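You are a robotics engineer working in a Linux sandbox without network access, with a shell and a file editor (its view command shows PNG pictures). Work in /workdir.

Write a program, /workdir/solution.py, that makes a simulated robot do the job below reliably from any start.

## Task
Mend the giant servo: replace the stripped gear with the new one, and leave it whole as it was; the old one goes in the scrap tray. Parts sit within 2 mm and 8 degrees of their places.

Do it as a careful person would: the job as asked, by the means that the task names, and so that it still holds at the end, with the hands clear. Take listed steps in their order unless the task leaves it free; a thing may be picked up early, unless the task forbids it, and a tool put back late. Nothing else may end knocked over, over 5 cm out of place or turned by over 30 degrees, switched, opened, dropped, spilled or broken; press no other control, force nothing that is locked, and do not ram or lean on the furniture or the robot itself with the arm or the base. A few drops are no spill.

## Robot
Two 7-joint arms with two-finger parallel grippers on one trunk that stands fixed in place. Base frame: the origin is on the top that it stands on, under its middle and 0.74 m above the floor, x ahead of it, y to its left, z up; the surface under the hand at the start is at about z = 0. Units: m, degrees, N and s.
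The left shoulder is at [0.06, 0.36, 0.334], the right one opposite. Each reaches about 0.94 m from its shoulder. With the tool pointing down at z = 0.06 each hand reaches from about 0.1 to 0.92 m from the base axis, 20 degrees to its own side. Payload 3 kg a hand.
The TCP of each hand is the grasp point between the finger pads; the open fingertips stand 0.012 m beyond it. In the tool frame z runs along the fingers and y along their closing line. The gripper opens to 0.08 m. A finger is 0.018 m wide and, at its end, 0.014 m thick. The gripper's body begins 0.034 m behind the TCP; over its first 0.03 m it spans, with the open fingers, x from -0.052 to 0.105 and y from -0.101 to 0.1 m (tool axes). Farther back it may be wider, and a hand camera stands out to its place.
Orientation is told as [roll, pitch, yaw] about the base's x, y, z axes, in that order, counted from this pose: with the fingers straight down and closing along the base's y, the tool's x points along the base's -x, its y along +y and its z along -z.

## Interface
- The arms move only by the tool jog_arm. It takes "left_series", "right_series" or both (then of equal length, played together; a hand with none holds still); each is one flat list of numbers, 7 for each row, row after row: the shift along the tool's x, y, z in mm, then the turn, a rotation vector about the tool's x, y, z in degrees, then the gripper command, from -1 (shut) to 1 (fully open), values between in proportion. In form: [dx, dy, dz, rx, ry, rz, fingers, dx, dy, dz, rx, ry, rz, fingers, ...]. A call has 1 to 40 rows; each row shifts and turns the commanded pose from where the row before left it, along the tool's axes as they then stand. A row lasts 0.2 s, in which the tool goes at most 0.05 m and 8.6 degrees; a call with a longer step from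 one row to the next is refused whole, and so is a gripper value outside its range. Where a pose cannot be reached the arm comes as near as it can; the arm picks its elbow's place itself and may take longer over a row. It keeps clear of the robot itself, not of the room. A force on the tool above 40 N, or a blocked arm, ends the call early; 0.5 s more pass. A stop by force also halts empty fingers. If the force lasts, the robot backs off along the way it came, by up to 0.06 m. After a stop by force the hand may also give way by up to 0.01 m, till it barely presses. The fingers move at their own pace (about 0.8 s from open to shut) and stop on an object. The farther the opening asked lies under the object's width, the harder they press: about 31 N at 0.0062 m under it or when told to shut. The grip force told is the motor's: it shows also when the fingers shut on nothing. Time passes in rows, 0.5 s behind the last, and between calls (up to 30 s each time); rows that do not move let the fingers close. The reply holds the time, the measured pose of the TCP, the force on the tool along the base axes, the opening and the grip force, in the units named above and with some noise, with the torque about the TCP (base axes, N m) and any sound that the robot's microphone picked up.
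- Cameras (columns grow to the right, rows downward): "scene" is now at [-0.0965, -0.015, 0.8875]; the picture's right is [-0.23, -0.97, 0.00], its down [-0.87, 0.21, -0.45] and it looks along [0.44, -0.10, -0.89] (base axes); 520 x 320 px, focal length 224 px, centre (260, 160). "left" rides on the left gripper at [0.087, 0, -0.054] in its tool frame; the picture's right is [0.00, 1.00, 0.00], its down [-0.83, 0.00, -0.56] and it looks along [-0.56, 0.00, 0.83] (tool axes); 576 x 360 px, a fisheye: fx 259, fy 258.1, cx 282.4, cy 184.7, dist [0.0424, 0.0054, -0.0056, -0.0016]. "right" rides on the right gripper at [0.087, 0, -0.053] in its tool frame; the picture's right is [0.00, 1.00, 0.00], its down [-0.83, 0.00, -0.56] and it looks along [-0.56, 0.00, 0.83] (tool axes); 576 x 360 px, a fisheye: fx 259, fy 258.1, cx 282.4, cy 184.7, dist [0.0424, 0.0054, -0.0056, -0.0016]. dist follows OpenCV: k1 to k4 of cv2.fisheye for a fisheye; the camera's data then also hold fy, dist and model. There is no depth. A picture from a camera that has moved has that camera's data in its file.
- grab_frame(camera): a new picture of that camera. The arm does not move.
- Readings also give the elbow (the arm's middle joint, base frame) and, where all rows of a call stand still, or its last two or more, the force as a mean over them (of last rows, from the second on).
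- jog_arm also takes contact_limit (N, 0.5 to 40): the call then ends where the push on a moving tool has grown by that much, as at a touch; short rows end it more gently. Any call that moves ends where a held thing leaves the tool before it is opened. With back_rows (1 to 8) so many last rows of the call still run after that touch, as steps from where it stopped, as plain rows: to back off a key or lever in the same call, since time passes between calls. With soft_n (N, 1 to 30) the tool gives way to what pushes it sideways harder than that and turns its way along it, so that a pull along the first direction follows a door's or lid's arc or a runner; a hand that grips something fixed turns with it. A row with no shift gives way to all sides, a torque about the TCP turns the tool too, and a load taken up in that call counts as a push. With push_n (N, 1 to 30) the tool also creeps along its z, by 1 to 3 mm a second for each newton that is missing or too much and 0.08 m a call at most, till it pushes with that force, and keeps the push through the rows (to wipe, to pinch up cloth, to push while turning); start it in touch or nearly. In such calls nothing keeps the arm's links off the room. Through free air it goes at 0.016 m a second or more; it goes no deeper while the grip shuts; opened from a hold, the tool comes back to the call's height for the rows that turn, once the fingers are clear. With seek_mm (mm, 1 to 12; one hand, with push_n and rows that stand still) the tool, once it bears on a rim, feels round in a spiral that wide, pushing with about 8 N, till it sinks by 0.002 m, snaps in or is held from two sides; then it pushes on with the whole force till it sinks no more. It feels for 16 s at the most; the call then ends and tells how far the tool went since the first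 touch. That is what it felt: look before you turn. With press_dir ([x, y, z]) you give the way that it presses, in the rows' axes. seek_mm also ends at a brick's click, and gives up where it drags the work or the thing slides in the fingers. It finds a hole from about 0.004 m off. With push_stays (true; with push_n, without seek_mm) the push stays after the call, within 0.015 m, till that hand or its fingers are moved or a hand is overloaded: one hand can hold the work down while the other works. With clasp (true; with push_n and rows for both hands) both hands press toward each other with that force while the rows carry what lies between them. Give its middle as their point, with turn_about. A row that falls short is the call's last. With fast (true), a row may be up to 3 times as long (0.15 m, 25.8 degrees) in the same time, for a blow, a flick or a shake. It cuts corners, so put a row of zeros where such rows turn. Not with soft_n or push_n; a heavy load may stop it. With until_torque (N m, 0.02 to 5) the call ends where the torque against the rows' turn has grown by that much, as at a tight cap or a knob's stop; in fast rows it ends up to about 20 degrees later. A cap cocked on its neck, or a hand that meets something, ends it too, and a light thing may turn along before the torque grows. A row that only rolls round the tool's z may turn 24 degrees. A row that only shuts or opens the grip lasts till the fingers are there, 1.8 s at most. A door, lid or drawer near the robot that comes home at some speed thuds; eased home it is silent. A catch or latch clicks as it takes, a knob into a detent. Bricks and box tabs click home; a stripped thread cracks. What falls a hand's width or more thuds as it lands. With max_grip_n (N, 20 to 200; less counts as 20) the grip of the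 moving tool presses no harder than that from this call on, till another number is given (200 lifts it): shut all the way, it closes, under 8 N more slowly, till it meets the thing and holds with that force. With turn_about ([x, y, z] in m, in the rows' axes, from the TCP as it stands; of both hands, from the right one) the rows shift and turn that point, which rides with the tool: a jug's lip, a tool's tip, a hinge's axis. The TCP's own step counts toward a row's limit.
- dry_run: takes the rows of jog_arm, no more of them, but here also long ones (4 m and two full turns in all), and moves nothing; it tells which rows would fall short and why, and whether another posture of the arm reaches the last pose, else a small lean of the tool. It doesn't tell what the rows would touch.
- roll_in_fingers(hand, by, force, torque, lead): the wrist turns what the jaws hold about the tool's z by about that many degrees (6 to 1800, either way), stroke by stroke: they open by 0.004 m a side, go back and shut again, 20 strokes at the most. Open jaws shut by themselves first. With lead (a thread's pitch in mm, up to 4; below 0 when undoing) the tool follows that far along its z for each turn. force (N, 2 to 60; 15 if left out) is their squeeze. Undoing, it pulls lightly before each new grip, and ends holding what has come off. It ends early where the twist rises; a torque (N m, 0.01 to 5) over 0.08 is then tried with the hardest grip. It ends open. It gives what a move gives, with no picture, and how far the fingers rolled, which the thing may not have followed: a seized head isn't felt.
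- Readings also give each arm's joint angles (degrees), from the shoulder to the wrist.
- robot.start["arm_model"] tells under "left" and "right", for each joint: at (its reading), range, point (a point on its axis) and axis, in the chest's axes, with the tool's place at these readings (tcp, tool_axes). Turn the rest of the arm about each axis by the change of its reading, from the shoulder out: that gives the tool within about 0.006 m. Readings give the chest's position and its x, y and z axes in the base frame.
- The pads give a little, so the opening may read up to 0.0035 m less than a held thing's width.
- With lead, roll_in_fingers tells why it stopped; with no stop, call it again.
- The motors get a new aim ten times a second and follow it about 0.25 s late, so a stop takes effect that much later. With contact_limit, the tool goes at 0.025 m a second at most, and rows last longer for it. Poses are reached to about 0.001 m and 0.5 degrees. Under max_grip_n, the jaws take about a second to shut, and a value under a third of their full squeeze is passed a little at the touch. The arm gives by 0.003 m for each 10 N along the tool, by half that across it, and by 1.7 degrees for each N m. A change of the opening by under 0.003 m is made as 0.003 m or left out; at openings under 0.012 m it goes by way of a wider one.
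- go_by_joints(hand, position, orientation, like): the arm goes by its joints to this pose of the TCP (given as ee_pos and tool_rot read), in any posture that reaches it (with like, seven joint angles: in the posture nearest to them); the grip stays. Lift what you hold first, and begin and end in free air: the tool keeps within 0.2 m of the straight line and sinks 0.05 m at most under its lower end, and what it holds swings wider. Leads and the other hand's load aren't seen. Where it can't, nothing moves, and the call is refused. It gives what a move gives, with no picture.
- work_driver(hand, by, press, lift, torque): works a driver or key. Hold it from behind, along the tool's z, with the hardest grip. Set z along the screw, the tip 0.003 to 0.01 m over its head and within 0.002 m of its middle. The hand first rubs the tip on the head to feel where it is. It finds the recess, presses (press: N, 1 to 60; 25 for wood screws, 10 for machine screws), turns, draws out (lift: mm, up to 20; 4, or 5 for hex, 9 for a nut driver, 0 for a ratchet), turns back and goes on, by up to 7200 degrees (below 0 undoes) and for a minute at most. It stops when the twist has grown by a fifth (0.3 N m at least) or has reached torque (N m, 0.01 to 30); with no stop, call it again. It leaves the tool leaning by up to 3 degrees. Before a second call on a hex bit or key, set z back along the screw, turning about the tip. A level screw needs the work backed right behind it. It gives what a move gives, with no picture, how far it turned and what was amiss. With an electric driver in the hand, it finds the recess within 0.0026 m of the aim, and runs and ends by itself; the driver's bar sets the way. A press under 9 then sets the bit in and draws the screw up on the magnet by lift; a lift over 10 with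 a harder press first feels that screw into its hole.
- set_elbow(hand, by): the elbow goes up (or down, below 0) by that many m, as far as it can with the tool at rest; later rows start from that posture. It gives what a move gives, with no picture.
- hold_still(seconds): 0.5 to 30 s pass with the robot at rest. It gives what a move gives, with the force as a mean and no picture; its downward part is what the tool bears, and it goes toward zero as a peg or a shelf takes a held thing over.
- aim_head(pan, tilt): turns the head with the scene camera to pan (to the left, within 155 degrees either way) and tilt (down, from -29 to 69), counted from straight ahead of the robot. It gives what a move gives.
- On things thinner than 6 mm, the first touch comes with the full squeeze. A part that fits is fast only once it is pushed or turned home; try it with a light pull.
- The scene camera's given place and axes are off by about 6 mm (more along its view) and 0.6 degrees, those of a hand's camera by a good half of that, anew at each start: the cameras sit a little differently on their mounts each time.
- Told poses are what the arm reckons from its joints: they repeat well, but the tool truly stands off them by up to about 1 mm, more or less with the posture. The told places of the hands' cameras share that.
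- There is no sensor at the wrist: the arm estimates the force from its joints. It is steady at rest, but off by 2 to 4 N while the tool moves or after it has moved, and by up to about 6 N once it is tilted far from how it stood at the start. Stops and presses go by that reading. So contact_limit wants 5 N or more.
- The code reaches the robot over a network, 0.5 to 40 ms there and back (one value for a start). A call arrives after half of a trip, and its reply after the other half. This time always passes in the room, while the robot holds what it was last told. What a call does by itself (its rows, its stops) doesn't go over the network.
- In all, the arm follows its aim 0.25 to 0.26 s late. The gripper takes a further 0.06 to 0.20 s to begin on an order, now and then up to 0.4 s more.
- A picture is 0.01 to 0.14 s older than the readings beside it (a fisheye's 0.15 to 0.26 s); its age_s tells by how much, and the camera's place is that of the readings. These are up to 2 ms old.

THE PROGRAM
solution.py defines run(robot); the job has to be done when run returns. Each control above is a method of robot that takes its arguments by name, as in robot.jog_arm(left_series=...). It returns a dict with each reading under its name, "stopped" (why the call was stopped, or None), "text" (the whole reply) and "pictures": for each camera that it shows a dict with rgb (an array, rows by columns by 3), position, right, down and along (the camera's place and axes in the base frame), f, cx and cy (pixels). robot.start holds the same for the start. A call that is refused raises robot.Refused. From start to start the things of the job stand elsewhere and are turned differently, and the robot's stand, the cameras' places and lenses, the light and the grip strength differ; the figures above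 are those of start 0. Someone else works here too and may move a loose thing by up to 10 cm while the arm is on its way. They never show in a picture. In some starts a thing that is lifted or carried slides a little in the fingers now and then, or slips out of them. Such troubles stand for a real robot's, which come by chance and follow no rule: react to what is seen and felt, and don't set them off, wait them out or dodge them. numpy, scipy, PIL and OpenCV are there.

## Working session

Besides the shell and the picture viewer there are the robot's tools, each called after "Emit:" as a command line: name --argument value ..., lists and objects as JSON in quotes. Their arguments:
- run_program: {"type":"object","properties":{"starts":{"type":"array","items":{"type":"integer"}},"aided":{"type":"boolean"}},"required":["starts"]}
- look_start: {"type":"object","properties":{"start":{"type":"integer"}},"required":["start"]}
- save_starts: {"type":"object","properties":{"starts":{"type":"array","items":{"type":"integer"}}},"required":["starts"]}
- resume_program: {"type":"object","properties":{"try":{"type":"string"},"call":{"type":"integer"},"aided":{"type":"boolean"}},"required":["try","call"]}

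Start 0 reads:
clock: 0.0
left_ee_pos: [0.6409, 0.1838, 0.3155]
left_tool_rot: [0.0, 0.0, -0.1]
left_wrist_force: [0.0, 0.0, 0.0]
left_wrist_torque: [0.0, 0.0, 0.0]
left_gripper_width: 0.08
left_grip_force: 0.1
left_joint angles: [12.6, 10.9, 4.5, 106.9, -1.0, 62.2, 17.4]
left_elbow: [0.1961, 0.3231, 0.6292]
right_ee_pos: [0.4961, -0.3207, 0.3349]
right_tool_rot: [-0.1, 0.1, 0.2]
right_wrist_force: [0.0, 0.0, 0.0]
right_wrist_torque: [0.0, 0.0, 0.0]
right_gripper_width: 0.08
right_grip_force: 0.0
right_joint angles: [0.3, -19.0, 4.6, 138.5, 1.7, 60.5, 3.6]
right_elbow: [0.0348, -0.3541, 0.6602]
chest position: [0.0001, 0.0002, 0.3339]
chest axes: [[1.0, -0.0004, 0.0], [0.0004, 1.0, 0.0], [0.0, 0.0, 1.0]]
head pan, tilt: [-13.4, 63.4]
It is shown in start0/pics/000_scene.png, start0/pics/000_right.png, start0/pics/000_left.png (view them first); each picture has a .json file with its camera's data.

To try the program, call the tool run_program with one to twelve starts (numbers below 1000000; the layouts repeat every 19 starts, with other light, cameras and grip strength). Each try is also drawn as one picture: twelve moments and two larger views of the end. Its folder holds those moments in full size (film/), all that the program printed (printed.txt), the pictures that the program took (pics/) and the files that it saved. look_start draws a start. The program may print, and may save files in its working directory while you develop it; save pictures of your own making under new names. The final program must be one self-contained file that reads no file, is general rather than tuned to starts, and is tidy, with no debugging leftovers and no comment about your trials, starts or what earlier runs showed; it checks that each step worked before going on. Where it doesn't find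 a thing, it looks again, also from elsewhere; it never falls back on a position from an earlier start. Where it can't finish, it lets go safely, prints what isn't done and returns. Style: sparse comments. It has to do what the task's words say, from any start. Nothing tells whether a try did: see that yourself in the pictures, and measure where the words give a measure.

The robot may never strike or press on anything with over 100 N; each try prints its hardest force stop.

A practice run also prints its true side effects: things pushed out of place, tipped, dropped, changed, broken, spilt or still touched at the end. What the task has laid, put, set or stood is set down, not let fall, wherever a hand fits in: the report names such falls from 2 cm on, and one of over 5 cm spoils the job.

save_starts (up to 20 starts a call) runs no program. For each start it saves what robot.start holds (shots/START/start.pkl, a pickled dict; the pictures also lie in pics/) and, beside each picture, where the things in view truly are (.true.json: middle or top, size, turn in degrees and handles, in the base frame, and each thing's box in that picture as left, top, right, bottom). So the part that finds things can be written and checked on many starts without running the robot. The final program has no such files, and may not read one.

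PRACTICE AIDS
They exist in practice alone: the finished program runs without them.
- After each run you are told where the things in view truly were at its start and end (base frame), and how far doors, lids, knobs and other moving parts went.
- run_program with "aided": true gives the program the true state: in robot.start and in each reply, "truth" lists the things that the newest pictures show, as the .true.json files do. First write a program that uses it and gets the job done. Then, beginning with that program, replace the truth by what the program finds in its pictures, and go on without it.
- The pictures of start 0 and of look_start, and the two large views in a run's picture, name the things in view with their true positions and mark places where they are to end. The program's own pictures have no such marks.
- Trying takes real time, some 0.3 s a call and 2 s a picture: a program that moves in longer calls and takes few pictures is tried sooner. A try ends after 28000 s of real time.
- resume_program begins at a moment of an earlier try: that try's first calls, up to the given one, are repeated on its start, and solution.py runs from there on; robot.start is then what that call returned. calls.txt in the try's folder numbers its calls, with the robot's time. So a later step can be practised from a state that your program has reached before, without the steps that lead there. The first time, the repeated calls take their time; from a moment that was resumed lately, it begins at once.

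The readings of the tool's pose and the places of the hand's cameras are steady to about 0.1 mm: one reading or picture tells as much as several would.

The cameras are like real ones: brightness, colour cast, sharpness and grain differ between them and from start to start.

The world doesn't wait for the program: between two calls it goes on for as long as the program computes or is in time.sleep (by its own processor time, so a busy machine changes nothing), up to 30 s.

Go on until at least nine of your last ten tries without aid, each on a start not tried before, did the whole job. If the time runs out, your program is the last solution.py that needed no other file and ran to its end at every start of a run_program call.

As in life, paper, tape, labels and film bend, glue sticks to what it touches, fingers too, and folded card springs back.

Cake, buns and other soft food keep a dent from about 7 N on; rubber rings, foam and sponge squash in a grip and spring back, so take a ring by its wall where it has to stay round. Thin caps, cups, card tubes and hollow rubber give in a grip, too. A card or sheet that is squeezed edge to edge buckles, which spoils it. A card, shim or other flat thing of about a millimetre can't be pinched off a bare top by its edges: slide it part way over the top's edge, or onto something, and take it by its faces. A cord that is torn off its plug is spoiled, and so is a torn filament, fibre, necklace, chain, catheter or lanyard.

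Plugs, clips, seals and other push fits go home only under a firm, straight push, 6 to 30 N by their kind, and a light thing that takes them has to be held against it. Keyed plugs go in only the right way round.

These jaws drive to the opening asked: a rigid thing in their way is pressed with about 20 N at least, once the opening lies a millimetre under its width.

```bash
cd /workdir; ls -laR . | head -50; cat start0/pics/*.json; nproc; free -g; python3 -c "import numpy, scipy, cv2, PIL; print(numpy.__version__, scipy.__version__, cv2.__version__)"
```

```text
.:
total 16
drwxr-xr-x  4 agent agent 4096 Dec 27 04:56 .
drwxr-xr-x 22 root  root  4096 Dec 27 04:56 ..
drwxr-xr-x  2 agent agent 4096 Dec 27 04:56 pics
drwxr-xr-x  3 agent agent 4096 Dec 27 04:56 start0

./pics:
total 8
drwxr-xr-x 2 agent agent 4096 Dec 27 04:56 .
drwxr-xr-x 4 agent agent 4096 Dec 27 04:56 ..

./start0:
total 12
drwxr-xr-x 3 agent agent 4096 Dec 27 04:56 .
drwxr-xr-x 4 agent agent 4096 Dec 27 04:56 ..
drwxr-xr-x 2 agent agent 4096 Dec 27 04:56 pics

./start0/pics:
total 824
drwxr-xr-x 2 agent agent   4096 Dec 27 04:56 .
drwxr-xr-x 3 agent agent   4096 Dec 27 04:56 ..
-rw-r--r-- 1 agent agent    271 Jan  1  1970 000_left.json
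-rw-r--r-- 1 agent agent 278283 Jan  1  1970 000_left.png
-rw-r--r-- 1 agent agent    272 Jan  1  1970 000_right.json
-rw-r--r-- 1 agent agent 269958 Jan  1  1970 000_right.png
-rw-r--r-- 1 agent agent    197 Jan  1  1970 000_scene.json
-rw-r--r-- 1 agent agent 272226 Jan  1  1970 000_scene.png
{"position": [0.5543, 0.1834, 0.3683], "right": [0.0003, 1.0, -0.001], "down": [0.8272, 0.0003, 0.5619], "along": [0.5619, -0.001, -0.8272], "f": 259.0, "cx": 282.4, "cy": 184.7, "fy": 258.1, "dist": [0.0424, 0.0054, -0.0056, -0.0016], "model": "fisheye", "age_s": 0.192}{"position": [0.4094, -0.3217, 0.3877], "right": [-0.0045, 1.0, -0.0018], "down": [0.828, 0.0047, 0.5607], "along": [0.5607, 0.0011, -0.828], "f": 259.0, "cx": 282.4, "cy": 184.7, "fy": 258.1, "dist": [0.0424, 0.0054, -0.0056, -0.0016], "model": "fisheye", "age_s": 0.235}{"position": [-0.0965, -0.015, 0.8875], "right": [-0.2315, -0.9728, 0.0], "down": [-0.8697, 0.207, -0.448], "along": [0.4359, -0.1037, -0.894], "f": 223.5, "cx": 260.0, "cy": 160.0, "age_s": 0.032}2
               total        used        free      shared  buff/cache   available
Mem:               3           0           3           0           0           3
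Swap:              0           0           0
2.3.5 1.16.1 4.12.0
```

View /workdir/start0/pics/000_scene.png

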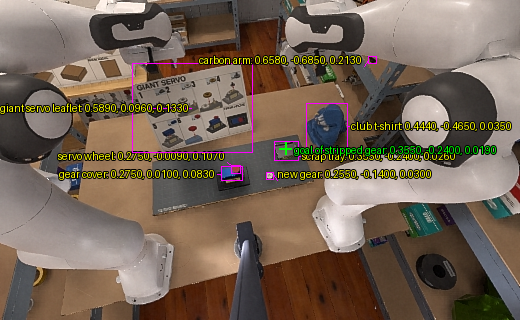

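View /workdir/start0/pics/000_right.png

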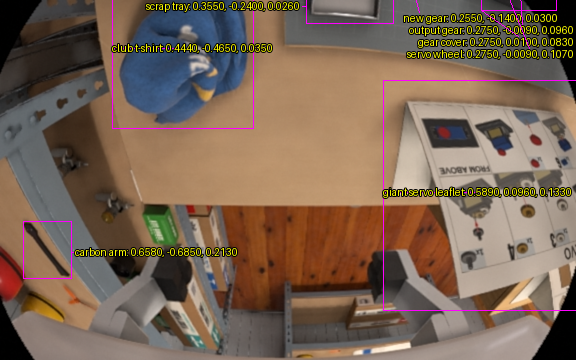

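View /workdir/start0/pics/000_left.png

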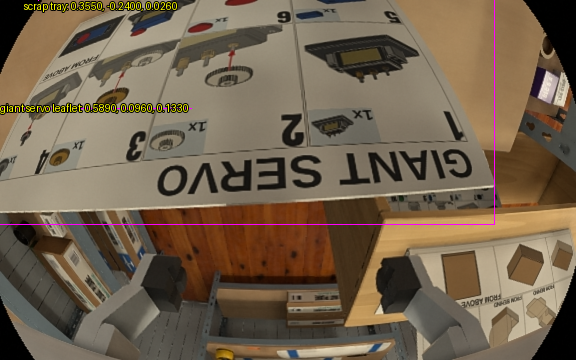

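Emit:
save_starts --starts '[0,1,2,3,4,5,6,7,8,9,10,11,12,13,14,15,16,17,18]'

```text
shots/0: start.pkl, pics/000_scene.true.json, pics/000_right.true.json, pics/000_left.true.json
shots/1: start.pkl, pics/000_scene.true.json, pics/000_right.true.json, pics/000_left.true.json
shots/2: start.pkl, pics/000_scene.true.json, pics/000_right.true.json, pics/000_left.true.json
shots/3: start.pkl, pics/000_scene.true.json, pics/000_right.true.json, pics/000_left.true.json
shots/4: start.pkl, pics/000_scene.true.json, pics/000_right.true.json, pics/000_left.true.json
shots/5: start.pkl, pics/000_scene.true.json, pics/000_right.true.json, pics/000_left.true.json
shots/6: start.pkl, pics/000_scene.true.json, pics/000_right.true.json, pics/000_left.true.json
shots/7: start.pkl, pics/000_scene.true.json, pics/000_right.true.json, pics/000_left.true.json
shots/8: start.pkl, pics/000_scene.true.json, pics/000_right.true.json, pics/000_left.true.json
shots/9: start.pkl, pics/000_scene.true.json, pics/000_right.true.json, pics/000_left.true.json
shots/10: start.pkl, pics/000_scene.true.json, pics/000_right.true.json, pics/000_left.true.json
shots/11: start.pkl, pics/000_scene.true.json, pics/000_right.true.json, pics/000_left.true.json
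shots/12: start.pkl, pics/000_scene.true.json, pics/000_right.true.json, pics/000_left.true.json
shots/13: start.pkl, pics/000_scene.true.json, pics/000_right.true.json, pics/000_left.true.json
shots/14: start.pkl, pics/000_scene.true.json, pics/000_right.true.json, pics/000_left.true.json
shots/15: start.pkl, pics/000_scene.true.json, pics/000_right.true.json, pics/000_left.true.json
shots/16: start.pkl, pics/000_scene.true.json, pics/000_right.true.json, pics/000_left.true.json
shots/17: start.pkl, pics/000_scene.true.json, pics/000_right.true.json, pics/000_left.true.json
shots/18: start.pkl, pics/000_scene.true.json, pics/000_right.true.json, pics/000_left.true.json
```

```bash
cd /workdir; ls -R shots/0; for c in scene right left; do cat shots/0/pics/000_$c.true.json; echo; done; python3 -c "
import pickle,pprint
d=pickle.load(open('shots/0/start.pkl','rb'))
for k,v in d.items():
    if k=='pictures':
        for c,p in v.items(): print(c,{a:(b if a!='rgb' else b.shape) for a,b in p.items()})
    else: print(k,':',v)
"
```

```text
shots/0:
pics
start.pkl

shots/0/pics:
000_left.json
000_left.png
000_left.true.json
000_right.json
000_right.png
000_right.true.json
000_scene.json
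000_scene.png
000_scene.true.json
{"time_s": 0.0, "things": [{"name": "new gear", "centre": [0.255, -0.14, 0.03], "size": [0.027, 0.027, 0.01], "yaw": -90.0, "tilt": 0, "foot_top_z": [0.025, 0.035], "box": [266, 172, 273, 179]}, {"name": "output gear", "centre": [0.275, -0.009, 0.096], "size": [0.027, 0.027, 0.022], "yaw": -90.0, "tilt": 0, "foot_top_z": [0.085, 0.107]}, {"name": "gear cover", "centre": [0.275, 0.01, 0.083], "size": [0.074, 0.035, 0.028], "yaw": -90.0, "tilt": 0, "foot_top_z": [0.069, 0.097], "box": [221, 166, 242, 180]}, {"name": "servo wheel", "centre": [0.275, -0.009, 0.107], "size": [0.032, 0.032, 0.013], "yaw": -90.0, "tilt": 0, "foot_top_z": [0.101, 0.114], "box": [231, 165, 240, 173]}, {"name": "scrap tray", "top": [0.355, -0.24, 0.019], "size": [0.084, 0.064], "yaw": -90.0}, {"name": "giant servo leaflet", "centre": [0.589, 0.096, 0.133], "size": [0.42, 0.193, 0.265], "yaw": -86.0, "tilt": 0, "foot_top_z": [0.0, 0.265], "box": [132, 63, 252, 152]}, {"name": "club t-shirt", "centre": [0.444, -0.465, 0.035], "corners": [[0.416, -0.565, 0.006], [0.546, -0.529, 0.008], [0.482, -0.38, 0.01], [0.335, -0.397, 0.004]], "top_z": 0.127, "own_corners": [[0.363, -0.461, 0.002], [0.439, -0.442, 0.001], [0.46, -0.563, 0.001], [0.383, -0.392, 0.003]], "lies_open": 0.17, "neck": [0.535, -0.518, 0.002], "box": [306, 103, 347, 150]}, {"name": "scrap tray", "centre": [0.355, -0.24, 0.026], "size": [0.09, 0.07, 0.022], "yaw": -90.0, "tilt": 0, "foot_top_z": [0.015, 0.037], "box": [274, 141, 298, 160]}, {"name": "carbon arm", "centre": [0.658, -0.685, 0.213], "size": [0.115, 0.026, 0.005], "yaw": -176.0, "tilt": 0, "foot_top_z": [0.21, 0.215], "box": [368, 56, 376, 63]}]}
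{"time_s": 0.0, "things": [{"name": "new gear", "centre": [0.255, -0.14, 0.03], "size": [0.027, 0.027, 0.01], "yaw": -90.0, "tilt": 0, "foot_top_z": [0.025, 0.035], "box": [403, -79, 436, -50]}, {"name": "output gear", "centre": [0.275, -0.009, 0.096], "size": [0.027, 0.027, 0.022], "yaw": -90.0, "tilt": 0, "foot_top_z": [0.085, 0.107], "box": [519, -33, 526, -23]}, {"name": "gear cover", "centre": [0.275, 0.01, 0.083], "size": [0.074, 0.035, 0.028], "yaw": -90.0, "tilt": 0, "foot_top_z": [0.069, 0.097], "box": [481, -62, 556, 10]}, {"name": "servo wheel", "centre": [0.275, -0.009, 0.107], "size": [0.032, 0.032, 0.013], "yaw": -90.0, "tilt": 0, "foot_top_z": [0.101, 0.114], "box": [508, -53, 550, -4]}, {"name": "scrap tray", "top": [0.355, -0.24, 0.019], "size": [0.084, 0.064], "yaw": -90.0}, {"name": "giant servo leaflet", "centre": [0.589, 0.096, 0.133], "size": [0.42, 0.193, 0.265], "yaw": -86.0, "tilt": 0, "foot_top_z": [0.0, 0.265], "box": [383, 80, 586, 310]}, {"name": "club t-shirt", "centre": [0.444, -0.465, 0.035], "corners": [[0.416, -0.565, 0.006], [0.546, -0.529, 0.008], [0.482, -0.38, 0.01], [0.335, -0.397, 0.004]], "top_z": 0.127, "own_corners": [[0.363, -0.461, 0.002], [0.439, -0.442, 0.001], [0.46, -0.563, 0.001], [0.383, -0.392, 0.003]], "lies_open": 0.17, "neck": [0.535, -0.518, 0.002], "box": [112, -26, 253, 128]}, {"name": "scrap tray", "centre": [0.355, -0.24, 0.026], "size": [0.09, 0.07, 0.022], "yaw": -90.0, "tilt": 0, "foot_top_z": [0.015, 0.037], "box": [306, -39, 393, 23]}, {"name": "carbon arm", "centre": [0.658, -0.685, 0.213], "size": [0.115, 0.026, 0.005], "yaw": -176.0, "tilt": 0, "foot_top_z": [0.21, 0.215], "box": [23, 221, 71, 278]}]}
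{"time_s": 0.0, "things": [{"name": "new gear", "centre": [0.255, -0.14, 0.03], "size": [0.027, 0.027, 0.01], "yaw": -90.0, "tilt": 0, "foot_top_z": [0.025, 0.035]}, {"name": "output gear", "centre": [0.275, -0.009, 0.096], "size": [0.027, 0.027, 0.022], "yaw": -90.0, "tilt": 0, "foot_top_z": [0.085, 0.107]}, {"name": "gear cover", "centre": [0.275, 0.01, 0.083], "size": [0.074, 0.035, 0.028], "yaw": -90.0, "tilt": 0, "foot_top_z": [0.069, 0.097]}, {"name": "servo wheel", "centre": [0.275, -0.009, 0.107], "size": [0.032, 0.032, 0.013], "yaw": -90.0, "tilt": 0, "foot_top_z": [0.101, 0.114]}, {"name": "scrap tray", "top": [0.355, -0.24, 0.019], "size": [0.084, 0.064], "yaw": -90.0}, {"name": "giant servo leaflet", "centre": [0.589, 0.096, 0.133], "size": [0.42, 0.193, 0.265], "yaw": -86.0, "tilt": 0, "foot_top_z": [0.0, 0.265], "box": [-21, -5, 494, 224]}, {"name": "club t-shirt", "centre": [0.444, -0.465, 0.035], "corners": [[0.416, -0.565, 0.006], [0.546, -0.529, 0.008], [0.482, -0.38, 0.01], [0.335, -0.397, 0.004]], "top_z": 0.127, "own_corners": [[0.363, -0.461, 0.002], [0.439, -0.442, 0.001], [0.46, -0.563, 0.001], [0.383, -0.392, 0.003]], "lies_open": 0.17, "neck": [0.535, -0.518, 0.002]}, {"name": "scrap tray", "centre": [0.355, -0.24, 0.026], "size": [0.09, 0.07, 0.022], "yaw": -90.0, "tilt": 0, "foot_top_z": [0.015, 0.037], "box": [24, -58, 53, -23]}, {"name": "carbon arm", "centre": [0.658, -0.685, 0.213], "size": [0.115, 0.026, 0.005], "yaw": -176.0, "tilt": 0, "foot_top_z": [0.21, 0.215]}]}
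stopped : None
text : clock: 0.0
left_ee_pos: [0.6409, 0.1838, 0.3155]
left_tool_rot: [0.0, 0.0, -0.1]
left_wrist_force: [0.0, 0.0, 0.0]
left_wrist_torque: [0.0, 0.0, 0.0]
left_gripper_width: 0.08
left_grip_force: 0.1
left_joint angles: [12.6, 10.9, 4.5, 106.9, -1.0, 62.2, 17.4]
left_elbow: [0.1961, 0.3231, 0.6292]
right_ee_pos: [0.4961, -0.3207, 0.3349]
right_tool_rot: [-0.1, 0.1, 0.2]
right_wrist_force: [0.0, 0.0, 0.0]
right_wrist_torque: [0.0, 0.0, 0.0]
right_gripper_width: 0.08
right_grip_force: 0.0
right_joint angles: [0.3, -19.0, 4.6, 138.5, 1.7, 60.5, 3.6]
right_elbow: [0.0348, -0.3541, 0.6602]
chest position: [0.0001, 0.0002, 0.3339]
chest axes: [[1.0, -0.0004, 0.0], [0.0004, 1.0, 0.0], [0.0, 0.0, 1.0]]
head pan, tilt: [-13.4, 63.4]
clock : 0.0
left_ee_pos : [0.6409, 0.1838, 0.3155]
left_tool_rot : [0.0, 0.0, -0.1]
left_wrist_force : [0.0, 0.0, 0.0]
left_wrist_torque : [0.0, 0.0, 0.0]
left_gripper_width : 0.08
left_grip_force : 0.1
left_joint angles : [12.6, 10.9, 4.5, 106.9, -1.0, 62.2, 17.4]
left_elbow : [0.1961, 0.3231, 0.6292]
right_ee_pos : [0.4961, -0.3207, 0.3349]
right_tool_rot : [-0.1, 0.1, 0.2]
right_wrist_force : [0.0, 0.0, 0.0]
right_wrist_torque : [0.0, 0.0, 0.0]
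right_gripper_width : 0.08
right_grip_force : 0.0
right_joint angles : [0.3, -19.0, 4.6, 138.5, 1.7, 60.5, 3.6]
right_elbow : [0.0348, -0.3541, 0.6602]
chest position : [0.0001, 0.0002, 0.3339]
chest axes : [[1.0, -0.0004, 0.0], [0.0004, 1.0, 0.0], [0.0, 0.0, 1.0]]
head pan, tilt : [-13.4, 63.4]
scene {'position': array([-0.0965, -0.015 ,  0.8875]), 'right': array([-0.2315, -0.9728,  0.    ]), 'down': array([-0.8697,  0.207 , -0.448 ]), 'along': array([ 0.4359, -0.1037, -0.894 ]), 'f': 223.5, 'cx': 260.0, 'cy': 160.0, 'age_s': 0.032, 'rgb': (320, 520, 3)}
right {'position': array([ 0.4094, -0.3217,  0.3877]), 'right': array([-0.0045,  1.    , -0.0018]), 'down': array([0.828 , 0.0047, 0.5607]), 'along': array([ 0.5607,  0.0011, -0.828 ]), 'f': 259.0, 'cx': 282.4, 'cy': 184.7, 'fy': 258.1, 'dist': array([ 0.0424,  0.0054, -0.0056, -0.0016]), 'model': 'fisheye', 'age_s': 0.235, 'rgb': (360, 576, 3)}
left {'position': array([0.5543, 0.1834, 0.3683]), 'right': array([ 3.e-04,  1.e+00, -1.e-03]), 'down': array([8.272e-01, 3.000e-04, 5.619e-01]), 'along': array([ 0.5619, -0.001 , -0.8272]), 'f': 259.0, 'cx': 282.4, 'cy': 184.7, 'fy': 258.1, 'dist': array([ 0.0424,  0.0054, -0.0056, -0.0016]), 'model': 'fisheye', 'age_s': 0.192, 'rgb': (360, 576, 3)}
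arm_model : {'left': {'at': [12.6, 10.93, 4.51, 106.95, -0.95, 62.17, 17.44], 'range': [[-164.0, 164.0], [-99.0, 99.0], [-164.0, 164.0], [6.0, 174.0], [-164.0, 164.0], [-33.0, 179.0], [-209.0, 119.0]], 'point': [[0.06, 0.36, 0.0], [0.06, 0.36, 0.0], [0.1185, 0.3469, 0.3103], [0.1959, 0.323, 0.2947], [0.5569, 0.2108, 0.1883], [0.5569, 0.2108, 0.1883], [0.6408, 0.1843, 0.0813]], 'axis': [[0.0, 0.0, -1.0], [0.2182, 0.9759, 0.0], [-0.185, 0.0414, -0.9819], [0.2928, 0.9561, -0.0149], [-0.8435, 0.2656, 0.467], [0.3002, 0.9539, -0.0002], [0.0002, 0.0002, 1.0]], 'slides': [False, False, False, False, False, False, False], 'tcp': [0.6408, 0.1843, -0.0187], 'tool_axes': [[-1.0, 0.0006, 0.0002], [0.0006, 1.0, -0.0002], [-0.0002, -0.0002, -1.0]]}, 'right': {'at': [0.32, -19.0, 4.59, 138.5, 1.66, 60.54, 3.62], 'range': [[-164.0, 164.0], [-99.0, 99.0], [-164.0, 164.0], [6.0, 174.0], [-164.0, 164.0], [-33.0, 179.0], [-209.0, 119.0]], 'point': [[0.06, -0.36, 0.0], [0.06, -0.36, 0.0], [-0.0429, -0.3606, 0.2988], [0.0348, -0.3535, 0.3256], [0.4086, -0.3261, 0.208], [0.4086, -0.3261, 0.208], [0.4962, -0.3203, 0.1009]], 'axis': [[0.0, 0.0, 1.0], [-0.0056, 1.0, 0.0], [-0.3256, -0.0018, 0.9455], [-0.0813, 0.9963, -0.0261], [0.8681, 0.058, -0.493], [-0.0671, 0.9977, -0.0009], [-0.0013, -0.001, -1.0]], 'slides': [False, False, False, False, False, False, False], 'tcp': [0.4961, -0.3204, 0.0009], 'tool_axes': [[-1.0, -0.0041, 0.0014], [-0.0041, 1.0, -0.001], [-0.0013, -0.001, -1.0]]}}
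```

```bash
cd /workdir; python3 -c "
import json,pickle
for s in range(19):
    d=pickle.load(open(f'shots/{s}/start.pkl','rb'))
    print('---',s,d['left_ee_pos'],d['left_tool_rot'],d['right_ee_pos'],d['right_tool_rot'],d['head pan, tilt'],d['chest position'], d['pictures']['scene']['position'], d['pictures']['scene']['f'],d['pictures']['left']['f'],d['pictures']['right']['f'])
    seen=set()
    for c in ['scene','left','right']:
        for t in json.load(open(f'shots/{s}/pics/000_{c}.true.json'))['things']:
            if 'centre' not in t or t['name'] in seen: continue
            seen.add(t['name'])
            print('   ',t['name'],t['centre'],t.get('size'),t.get('yaw'),t.get('foot_top_z'))
"
python3 -c "
from PIL import Image
ims=[Image.open(f'/workdir/shots/{s}/pics/000_scene.png') for s in range(19)]
for k in range(2):
    W=Image.new('RGB',(520*3,320*4))
    for i,im in enumerate(ims[k*12:k*12+12]): W.paste(im,((i%3)*520,(i//3)*320))
    W.save(f'/tmp/sc{k}.png')
"
```

```text
--- 0 [0.6409, 0.1838, 0.3155] [0.0, 0.0, -0.1] [0.4961, -0.3207, 0.3349] [-0.1, 0.1, 0.2] [-13.4, 63.4] [0.0001, 0.0002, 0.3339] [-0.0965 -0.015   0.8875] 223.5 259.0 259.0
    new gear [0.255, -0.14, 0.03] [0.027, 0.027, 0.01] -90.0 [0.025, 0.035]
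    output gear [0.275, -0.009, 0.096] [0.027, 0.027, 0.022] -90.0 [0.085, 0.107]
    gear cover [0.275, 0.01, 0.083] [0.074, 0.035, 0.028] -90.0 [0.069, 0.097]
    servo wheel [0.275, -0.009, 0.107] [0.032, 0.032, 0.013] -90.0 [0.101, 0.114]
    giant servo leaflet [0.589, 0.096, 0.133] [0.42, 0.193, 0.265] -86.0 [0.0, 0.265]
    club t-shirt [0.444, -0.465, 0.035] None None None
    scrap tray [0.355, -0.24, 0.026] [0.09, 0.07, 0.022] -90.0 [0.015, 0.037]
    carbon arm [0.658, -0.685, 0.213] [0.115, 0.026, 0.005] -176.0 [0.21, 0.215]
--- 1 [0.4222, 0.3164, 0.3587] [0.1, 0.0, 0.0] [0.5567, -0.0576, 0.3179] [0.0, 0.0, 0.0] [1.8, 57.6] [-0.0001, -0.0001, 0.3343] [-0.0876  0.0023  0.8945] 218.1 259.0 259.0
    new gear [0.255, -0.04, 0.03] [0.027, 0.027, 0.01] -90.0 [0.025, 0.035]
    gear cover [0.275, 0.11, 0.083] [0.074, 0.035, 0.028] -90.0 [0.069, 0.097]
    servo wheel [0.275, 0.091, 0.107] [0.032, 0.032, 0.013] -90.0 [0.101, 0.114]
    giant servo leaflet [0.56, 0.11, 0.133] [0.42, 0.193, 0.265] -90.0 [0.0, 0.265]
    scrap tray [0.355, -0.14, 0.026] [0.09, 0.07, 0.022] -90.0 [0.015, 0.037]
    giant servo [0.275, 0.11, 0.054] [0.13, 0.08, 0.078] -90.0 [0.015, 0.093]
    servo board [0.315, 0.11, 0.015] [0.66, 0.24, 0.03] -90.0 [0.0, 0.03]
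    club t-shirt [0.444, -0.365, 0.035] None None None
--- 2 [0.531, 0.2992, 0.2984] [0.0, 0.0, 0.0] [0.5399, -0.1099, 0.3696] [0.0, 0.0, 0.1] [-2.8, 63.7] [0.0001, 0.0001, 0.3339] [-0.0952 -0.0032  0.8872] 220.9 259.0 259.0
    new gear [0.255, -0.04, 0.03] [0.027, 0.027, 0.01] -90.0 [0.025, 0.035]
    gear cover [0.275, 0.11, 0.083] [0.074, 0.035, 0.028] -90.0 [0.069, 0.097]
    servo wheel [0.275, 0.091, 0.107] [0.032, 0.032, 0.013] -90.0 [0.101, 0.114]
    giant servo leaflet [0.573, -0.008, 0.133] [0.42, 0.193, 0.265] -92.0 [0.0, 0.265]
    scrap tray [0.355, -0.14, 0.026] [0.09, 0.07, 0.022] -90.0 [0.015, 0.037]
    servo board [0.315, 0.11, 0.015] [0.66, 0.24, 0.03] -90.0 [0.0, 0.03]
    giant servo [0.275, 0.11, 0.054] [0.13, 0.08, 0.078] -90.0 [0.015, 0.093]
    club t-shirt [0.444, -0.365, 0.035] None None None
--- 3 [0.6351, 0.2659, 0.3319] [0.0, 0.0, 0.0] [0.6193, -0.1765, 0.3319] [0.0, 0.0, 0.0] [-39.8, 68.8] [-0.0001, 0.0001, 0.3341] [-0.1154 -0.0371  0.8817] 208.8 259.0 259.0
    new gear [0.205, -0.09, 0.03] [0.027, 0.027, 0.01] -90.0 [0.025, 0.035]
    gear cover [0.225, 0.06, 0.083] [0.074, 0.035, 0.028] -90.0 [0.069, 0.097]
    servo wheel [0.225, 0.041, 0.107] [0.032, 0.032, 0.013] -90.0 [0.101, 0.114]
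    giant servo leaflet [0.54, 0.023, 0.133] [0.42, 0.193, 0.265] -87.0 [0.0, 0.265]
    spares box leaflet [0.864, 0.62, 0.273] [0.42, 0.193, 0.265] -90.0 [0.14, 0.405]
    scrap tray [0.305, -0.19, 0.026] [0.09, 0.07, 0.022] -90.0 [0.015, 0.037]
    club t-shirt [0.394, -0.415, 0.035] None None None
--- 4 [0.5616, 0.3587, 0.3085] [0.0, 0.0, -0.1] [0.5057, -0.0996, 0.3349] [0.0, 0.0, 0.0] [-9.1, 64.0] [0.0, 0.0001, 0.334] [-0.0963 -0.0102  0.8868] 254.8 259.0 259.0
    new gear [0.255, -0.04, 0.03] [0.027, 0.027, 0.01] -90.0 [0.025, 0.035]
    gear cover [0.275, 0.11, 0.083] [0.074, 0.035, 0.028] -90.0 [0.069, 0.097]
    servo wheel [0.275, 0.091, 0.107] [0.032, 0.032, 0.013] -90.0 [0.101, 0.114]
    giant servo leaflet [0.596, 0.143, 0.133] [0.42, 0.193, 0.265] -91.0 [0.0, 0.265]
    scrap tray [0.355, -0.14, 0.026] [0.09, 0.07, 0.022] -90.0 [0.015, 0.037]
    club t-shirt [0.444, -0.365, 0.035] None None None
    giant servo [0.275, 0.11, 0.054] [0.13, 0.08, 0.078] -90.0 [0.015, 0.093]
    servo board [0.315, 0.11, 0.015] [0.66, 0.24, 0.03] -90.0 [0.0, 0.03]
--- 5 [0.5768, 0.3681, 0.3693] [0.0, 0.0, 0.0] [0.5634, -0.133, 0.2832] [0.0, 0.0, 0.0] [-1.5, 64.6] [-0.0, -0.0001, 0.334] [-0.0964 -0.0016  0.8861] 207.4 259.0 259.0
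    new gear [0.255, -0.04, 0.03] [0.027, 0.027, 0.01] -90.0 [0.025, 0.035]
    gear cover [0.275, 0.11, 0.083] [0.074, 0.035, 0.028] -90.0 [0.069, 0.097]
    servo wheel [0.275, 0.091, 0.107] [0.032, 0.032, 0.013] -90.0 [0.101, 0.114]
    giant servo leaflet [0.57, 0.045, 0.133] [0.42, 0.193, 0.265] -89.0 [0.0, 0.265]
    scrap tray [0.355, -0.14, 0.026] [0.09, 0.07, 0.022] -90.0 [0.015, 0.037]
    club t-shirt [0.444, -0.365, 0.035] None None None
    servo board [0.315, 0.11, 0.015] [0.66, 0.24, 0.03] -90.0 [0.0, 0.03]
--- 6 [0.5623, 0.4147, 0.3106] [0.1, 0.1, -0.2] [0.5525, -0.0908, 0.3246] [0.0, 0.0, -0.1] [4.6, 64.9] [-0.0, 0.0003, 0.334] [-0.0968  0.0051  0.8858] 227.0 259.0 259.0
    new gear [0.255, -0.04, 0.03] [0.027, 0.027, 0.01] -90.0 [0.025, 0.035]
    gear cover [0.275, 0.11, 0.083] [0.074, 0.035, 0.028] -90.0 [0.069, 0.097]
    servo wheel [0.275, 0.091, 0.107] [0.032, 0.032, 0.013] -90.0 [0.101, 0.114]
    giant servo leaflet [0.575, 0.085, 0.133] [0.42, 0.193, 0.265] -83.0 [0.0, 0.265]
    scrap tray [0.355, -0.14, 0.026] [0.09, 0.07, 0.022] -90.0 [0.015, 0.037]
    club t-shirt [0.444, -0.365, 0.035] None None None
    spares box leaflet [0.914, 0.67, 0.273] [0.42, 0.193, 0.265] -90.0 [0.14, 0.405]
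    servo board [0.315, 0.11, 0.015] [0.66, 0.24, 0.03] -90.0 [0.0, 0.03]
    giant servo [0.275, 0.11, 0.054] [0.13, 0.08, 0.078] -90.0 [0.015, 0.093]
--- 7 [0.5257, 0.4014, 0.2729] [0.0, -0.1, -0.1] [0.5102, -0.1416, 0.2897] [0.0, 0.0, 0.0] [-12.0, 64.9] [-0.0, 0.0001, 0.3339] [-0.0981 -0.0131  0.8858] 232.2 259.0 259.0
    new gear [0.255, -0.04, 0.03] [0.027, 0.027, 0.01] -90.0 [0.025, 0.035]
    output gear [0.275, 0.091, 0.096] [0.027, 0.027, 0.022] -90.0 [0.085, 0.107]
    gear cover [0.275, 0.11, 0.083] [0.074, 0.035, 0.028] -90.0 [0.069, 0.097]
    servo wheel [0.275, 0.091, 0.107] [0.032, 0.032, 0.013] -90.0 [0.101, 0.114]
    scrap tray [0.355, -0.14, 0.026] [0.09, 0.07, 0.022] -90.0 [0.015, 0.037]
    giant servo leaflet [0.565, 0.125, 0.133] [0.42, 0.193, 0.265] -94.0 [0.0, 0.265]
    club t-shirt [0.444, -0.365, 0.035] None None None
    servo board [0.315, 0.11, 0.015] [0.66, 0.24, 0.03] -90.0 [0.0, 0.03]
    giant servo [0.275, 0.11, 0.054] [0.13, 0.08, 0.078] -90.0 [0.015, 0.093]
--- 8 [0.5185, 0.4274, 0.2722] [0.0, 0.0, 0.0] [0.5481, -0.126, 0.2715] [0.0, 0.0, -0.1] [12.1, 66.4] [0.0001, -0.0002, 0.334] [-0.1     0.0128  0.8843] 228.6 259.0 259.0
    new gear [0.255, -0.04, 0.03] [0.027, 0.027, 0.01] -90.0 [0.025, 0.035]
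    gear cover [0.275, 0.11, 0.083] [0.074, 0.035, 0.028] -90.0 [0.069, 0.097]
    servo wheel [0.275, 0.091, 0.107] [0.032, 0.032, 0.013] -90.0 [0.101, 0.114]
    scrap tray [0.355, -0.14, 0.026] [0.09, 0.07, 0.022] -90.0 [0.015, 0.037]
    giant servo leaflet [0.581, 0.144, 0.133] [0.42, 0.193, 0.265] -98.0 [0.0, 0.265]
    club t-shirt [0.444, -0.365, 0.035] None None None
    servo board [0.315, 0.11, 0.015] [0.66, 0.24, 0.03] -90.0 [0.0, 0.03]
    giant servo [0.275, 0.11, 0.054] [0.13, 0.08, 0.078] -90.0 [0.015, 0.093]
--- 9 [0.5761, 0.3485, 0.2995] [-0.1, 0.0, -0.2] [0.5454, -0.092, 0.3637] [0.0, 0.0, -0.1] [-8.0, 64.1] [0.0001, 0.0003, 0.3339] [-0.0964 -0.0089  0.8866] 251.9 259.0 259.0
    new gear [0.255, -0.04, 0.03] [0.027, 0.027, 0.01] -90.0 [0.025, 0.035]
    gear cover [0.275, 0.11, 0.083] [0.074, 0.035, 0.028] -90.0 [0.069, 0.097]
    servo wheel [0.275, 0.091, 0.107] [0.032, 0.032, 0.013] -90.0 [0.101, 0.114]
    giant servo leaflet [0.585, 0.213, 0.133] [0.42, 0.193, 0.265] -82.0 [0.0, 0.265]
    scrap tray [0.355, -0.14, 0.026] [0.09, 0.07, 0.022] -90.0 [0.015, 0.037]
    club t-shirt [0.444, -0.365, 0.035] None None None
--- 10 [0.4744, 0.2701, 0.3083] [-0.1, 0.0, 0.0] [0.5865, -0.1009, 0.2877] [0.0, 0.0, 0.0] [-10.0, 60.4] [-0.0001, -0.0001, 0.334] [-0.0919 -0.012   0.891 ] 198.5 259.0 259.0
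    new gear [0.255, -0.04, 0.03] [0.027, 0.027, 0.01] -90.0 [0.025, 0.035]
    gear cover [0.275, 0.11, 0.083] [0.074, 0.035, 0.028] -90.0 [0.069, 0.097]
    servo wheel [0.275, 0.091, 0.107] [0.032, 0.032, 0.013] -90.0 [0.101, 0.114]
    giant servo leaflet [0.58, 0.191, 0.133] [0.42, 0.193, 0.265] -82.0 [0.0, 0.265]
    scrap tray [0.355, -0.14, 0.026] [0.09, 0.07, 0.022] -90.0 [0.015, 0.037]
    giant servo [0.275, 0.11, 0.054] [0.13, 0.08, 0.078] -90.0 [0.015, 0.093]
    servo board [0.315, 0.11, 0.015] [0.66, 0.24, 0.03] -90.0 [0.0, 0.03]
    club t-shirt [0.444, -0.365, 0.035] None None None
--- 11 [0.5402, 0.364, 0.3007] [0.0, 0.0, 0.0] [0.5922, -0.1176, 0.2807] [0.0, 0.0, 0.0] [-6.3, 60.4] [-0.0, 0.0, 0.3341] [-0.0913 -0.0077  0.8911] 227.6 259.0 259.0
    new gear [0.255, -0.04, 0.03] [0.027, 0.027, 0.01] -90.0 [0.025, 0.035]
    gear cover [0.275, 0.11, 0.083] [0.074, 0.035, 0.028] -90.0 [0.069, 0.097]
    servo wheel [0.275, 0.091, 0.107] [0.032, 0.032, 0.013] -90.0 [0.101, 0.114]
    giant servo leaflet [0.591, 0.094, 0.133] [0.42, 0.193, 0.265] -90.0 [0.0, 0.265]
    scrap tray [0.355, -0.14, 0.026] [0.09, 0.07, 0.022] -90.0 [0.015, 0.037]
    club t-shirt [0.444, -0.365, 0.035] None None None
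    servo board [0.315, 0.11, 0.015] [0.66, 0.24, 0.03] -90.0 [0.0, 0.03]
--- 12 [0.5848, 0.34, 0.3687] [0.0, 0.0, -0.2] [0.5516, -0.0978, 0.2913] [0.0, 0.0, -0.1] [-4.0, 64.4] [-0.0002, -0.0001, 0.3341] [-0.0963 -0.0045  0.8864] 223.6 259.0 259.0
    new gear [0.255, -0.04, 0.03] [0.027, 0.027, 0.01] -90.0 [0.025, 0.035]
    gear cover [0.275, 0.11, 0.083] [0.074, 0.035, 0.028] -90.0 [0.069, 0.097]
    servo wheel [0.275, 0.091, 0.107] [0.032, 0.032, 0.013] -90.0 [0.101, 0.114]
    giant servo leaflet [0.609, 0.184, 0.133] [0.42, 0.193, 0.265] -90.0 [0.0, 0.265]
    scrap tray [0.355, -0.14, 0.026] [0.09, 0.07, 0.022] -90.0 [0.015, 0.037]
    club t-shirt [0.444, -0.365, 0.035] None None None
    servo board [0.315, 0.11, 0.015] [0.66, 0.24, 0.03] -90.0 [0.0, 0.03]
    giant servo [0.275, 0.11, 0.054] [0.13, 0.08, 0.078] -90.0 [0.015, 0.093]
--- 13 [0.4973, 0.3921, 0.3449] [0.0, 0.0, -0.1] [0.551, -0.1441, 0.3544] [0.0, 0.0, -0.1] [5.6, 58.0] [0.0, 0.0001, 0.334] [-0.0884  0.0071  0.894 ] 230.2 259.0 259.0
    new gear [0.205, -0.04, 0.03] [0.027, 0.027, 0.01] -90.0 [0.025, 0.035]
    gear cover [0.225, 0.11, 0.083] [0.074, 0.035, 0.028] -90.0 [0.069, 0.097]
    servo wheel [0.225, 0.091, 0.107] [0.032, 0.032, 0.013] -90.0 [0.101, 0.114]
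    giant servo leaflet [0.529, 0.102, 0.133] [0.42, 0.193, 0.265] -90.0 [0.0, 0.265]
    scrap tray [0.305, -0.14, 0.026] [0.09, 0.07, 0.022] -90.0 [0.015, 0.037]
    club t-shirt [0.394, -0.365, 0.035] None None None
--- 14 [0.5363, 0.4047, 0.3011] [0.0, 0.0, 0.0] [0.6313, -0.1931, 0.3788] [0.0, 0.0, 0.0] [3.7, 65.3] [-0.0002, 0.0001, 0.334] [-0.0973  0.0041  0.8854] 221.9 259.0 259.0
    new gear [0.255, -0.04, 0.03] [0.027, 0.027, 0.01] -90.0 [0.025, 0.035]
    gear cover [0.275, 0.11, 0.083] [0.074, 0.035, 0.028] -90.0 [0.069, 0.097]
    servo wheel [0.275, 0.091, 0.107] [0.032, 0.032, 0.013] -90.0 [0.101, 0.114]
    giant servo leaflet [0.608, 0.048, 0.133] [0.42, 0.193, 0.265] -91.0 [0.0, 0.265]
    carbon arm [0.659, -0.585, 0.213] [0.115, 0.026, 0.005] -176.0 [0.21, 0.215]
    club t-shirt [0.444, -0.365, 0.035] None None None
--- 15 [0.5067, 0.3295, 0.3303] [0.0, 0.1, 0.0] [0.4799, -0.0743, 0.359] [0.1, 0.0, -0.1] [-5.3, 63.9] [-0.0001, 0.0001, 0.334] [-0.0956 -0.006   0.8869] 208.7 259.0 259.0
    new gear [0.255, -0.04, 0.03] [0.027, 0.027, 0.01] -90.0 [0.025, 0.035]
    gear cover [0.275, 0.11, 0.083] [0.074, 0.035, 0.028] -90.0 [0.069, 0.097]
    servo wheel [0.275, 0.091, 0.107] [0.032, 0.032, 0.013] -90.0 [0.101, 0.114]
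    giant servo leaflet [0.594, 0.092, 0.133] [0.42, 0.193, 0.265] -87.0 [0.0, 0.265]
    scrap tray [0.355, -0.14, 0.026] [0.09, 0.07, 0.022] -90.0 [0.015, 0.037]
    giant servo [0.275, 0.11, 0.054] [0.13, 0.08, 0.078] -90.0 [0.015, 0.093]
    servo board [0.315, 0.11, 0.015] [0.66, 0.24, 0.03] -90.0 [0.0, 0.03]
    club t-shirt [0.444, -0.365, 0.035] None None None
--- 16 [0.516, 0.3905, 0.2915] [0.0, 0.0, 0.0] [0.6178, -0.0644, 0.3196] [0.0, 0.0, -0.1] [-4.4, 60.6] [0.0001, 0.0001, 0.334] [-0.0914 -0.0052  0.8907] 212.1 259.0 259.0
    new gear [0.255, -0.04, 0.03] [0.027, 0.027, 0.01] -90.0 [0.025, 0.035]
    gear cover [0.275, 0.11, 0.083] [0.074, 0.035, 0.028] -90.0 [0.069, 0.097]
    servo wheel [0.275, 0.091, 0.107] [0.032, 0.032, 0.013] -90.0 [0.101, 0.114]
    giant servo leaflet [0.587, 0.061, 0.133] [0.42, 0.193, 0.265] -87.0 [0.0, 0.265]
    scrap tray [0.355, -0.14, 0.026] [0.09, 0.07, 0.022] -90.0 [0.015, 0.037]
    servo board [0.315, 0.11, 0.015] [0.66, 0.24, 0.03] -90.0 [0.0, 0.03]
    club t-shirt [0.444, -0.365, 0.035] None None None
--- 17 [0.473, 0.3133, 0.3123] [0.0, -0.1, 0.0] [0.5558, -0.078, 0.2701] [0.0, 0.0, 0.0] [-13.7, 53.2] [0.0004, -0.0, 0.334] [-0.0848 -0.0184  0.9002] 211.2 259.0 259.0
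    new gear [0.255, -0.04, 0.03] [0.027, 0.027, 0.01] -90.0 [0.025, 0.035]
    gear cover [0.275, 0.11, 0.083] [0.074, 0.035, 0.028] -90.0 [0.069, 0.097]
    servo wheel [0.275, 0.091, 0.107] [0.032, 0.032, 0.013] -90.0 [0.101, 0.114]
    giant servo leaflet [0.604, 0.148, 0.133] [0.42, 0.193, 0.265] -90.0 [0.0, 0.265]
    scrap tray [0.355, -0.14, 0.026] [0.09, 0.07, 0.022] -90.0 [0.015, 0.037]
    club t-shirt [0.444, -0.365, 0.035] None None None
    giant servo [0.275, 0.11, 0.054] [0.13, 0.08, 0.078] -90.0 [0.015, 0.093]
    servo board [0.315, 0.11, 0.015] [0.66, 0.24, 0.03] -90.0 [0.0, 0.03]
--- 18 [0.4574, 0.2661, 0.3307] [0.0, 0.0, 0.0] [0.5533, -0.0899, 0.3024] [0.0, 0.0, 0.0] [-12.8, 61.0] [0.0, -0.0, 0.3339] [-0.0934 -0.0152  0.8903] 257.3 259.0 259.0
    new gear [0.255, -0.04, 0.03] [0.027, 0.027, 0.01] -90.0 [0.025, 0.035]
    gear cover [0.275, 0.11, 0.083] [0.074, 0.035, 0.028] -90.0 [0.069, 0.097]
    servo wheel [0.275, 0.091, 0.107] [0.032, 0.032, 0.013] -90.0 [0.101, 0.114]
    giant servo leaflet [0.561, 0.039, 0.133] [0.42, 0.193, 0.265] -90.0 [0.0, 0.265]
    scrap tray [0.355, -0.14, 0.026] [0.09, 0.07, 0.022] -90.0 [0.015, 0.037]
    giant servo [0.275, 0.11, 0.054] [0.13, 0.08, 0.078] -90.0 [0.015, 0.093]
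    servo board [0.315, 0.11, 0.015] [0.66, 0.24, 0.03] -90.0 [0.0, 0.03]
    club t-shirt [0.444, -0.365, 0.035] None None None
```

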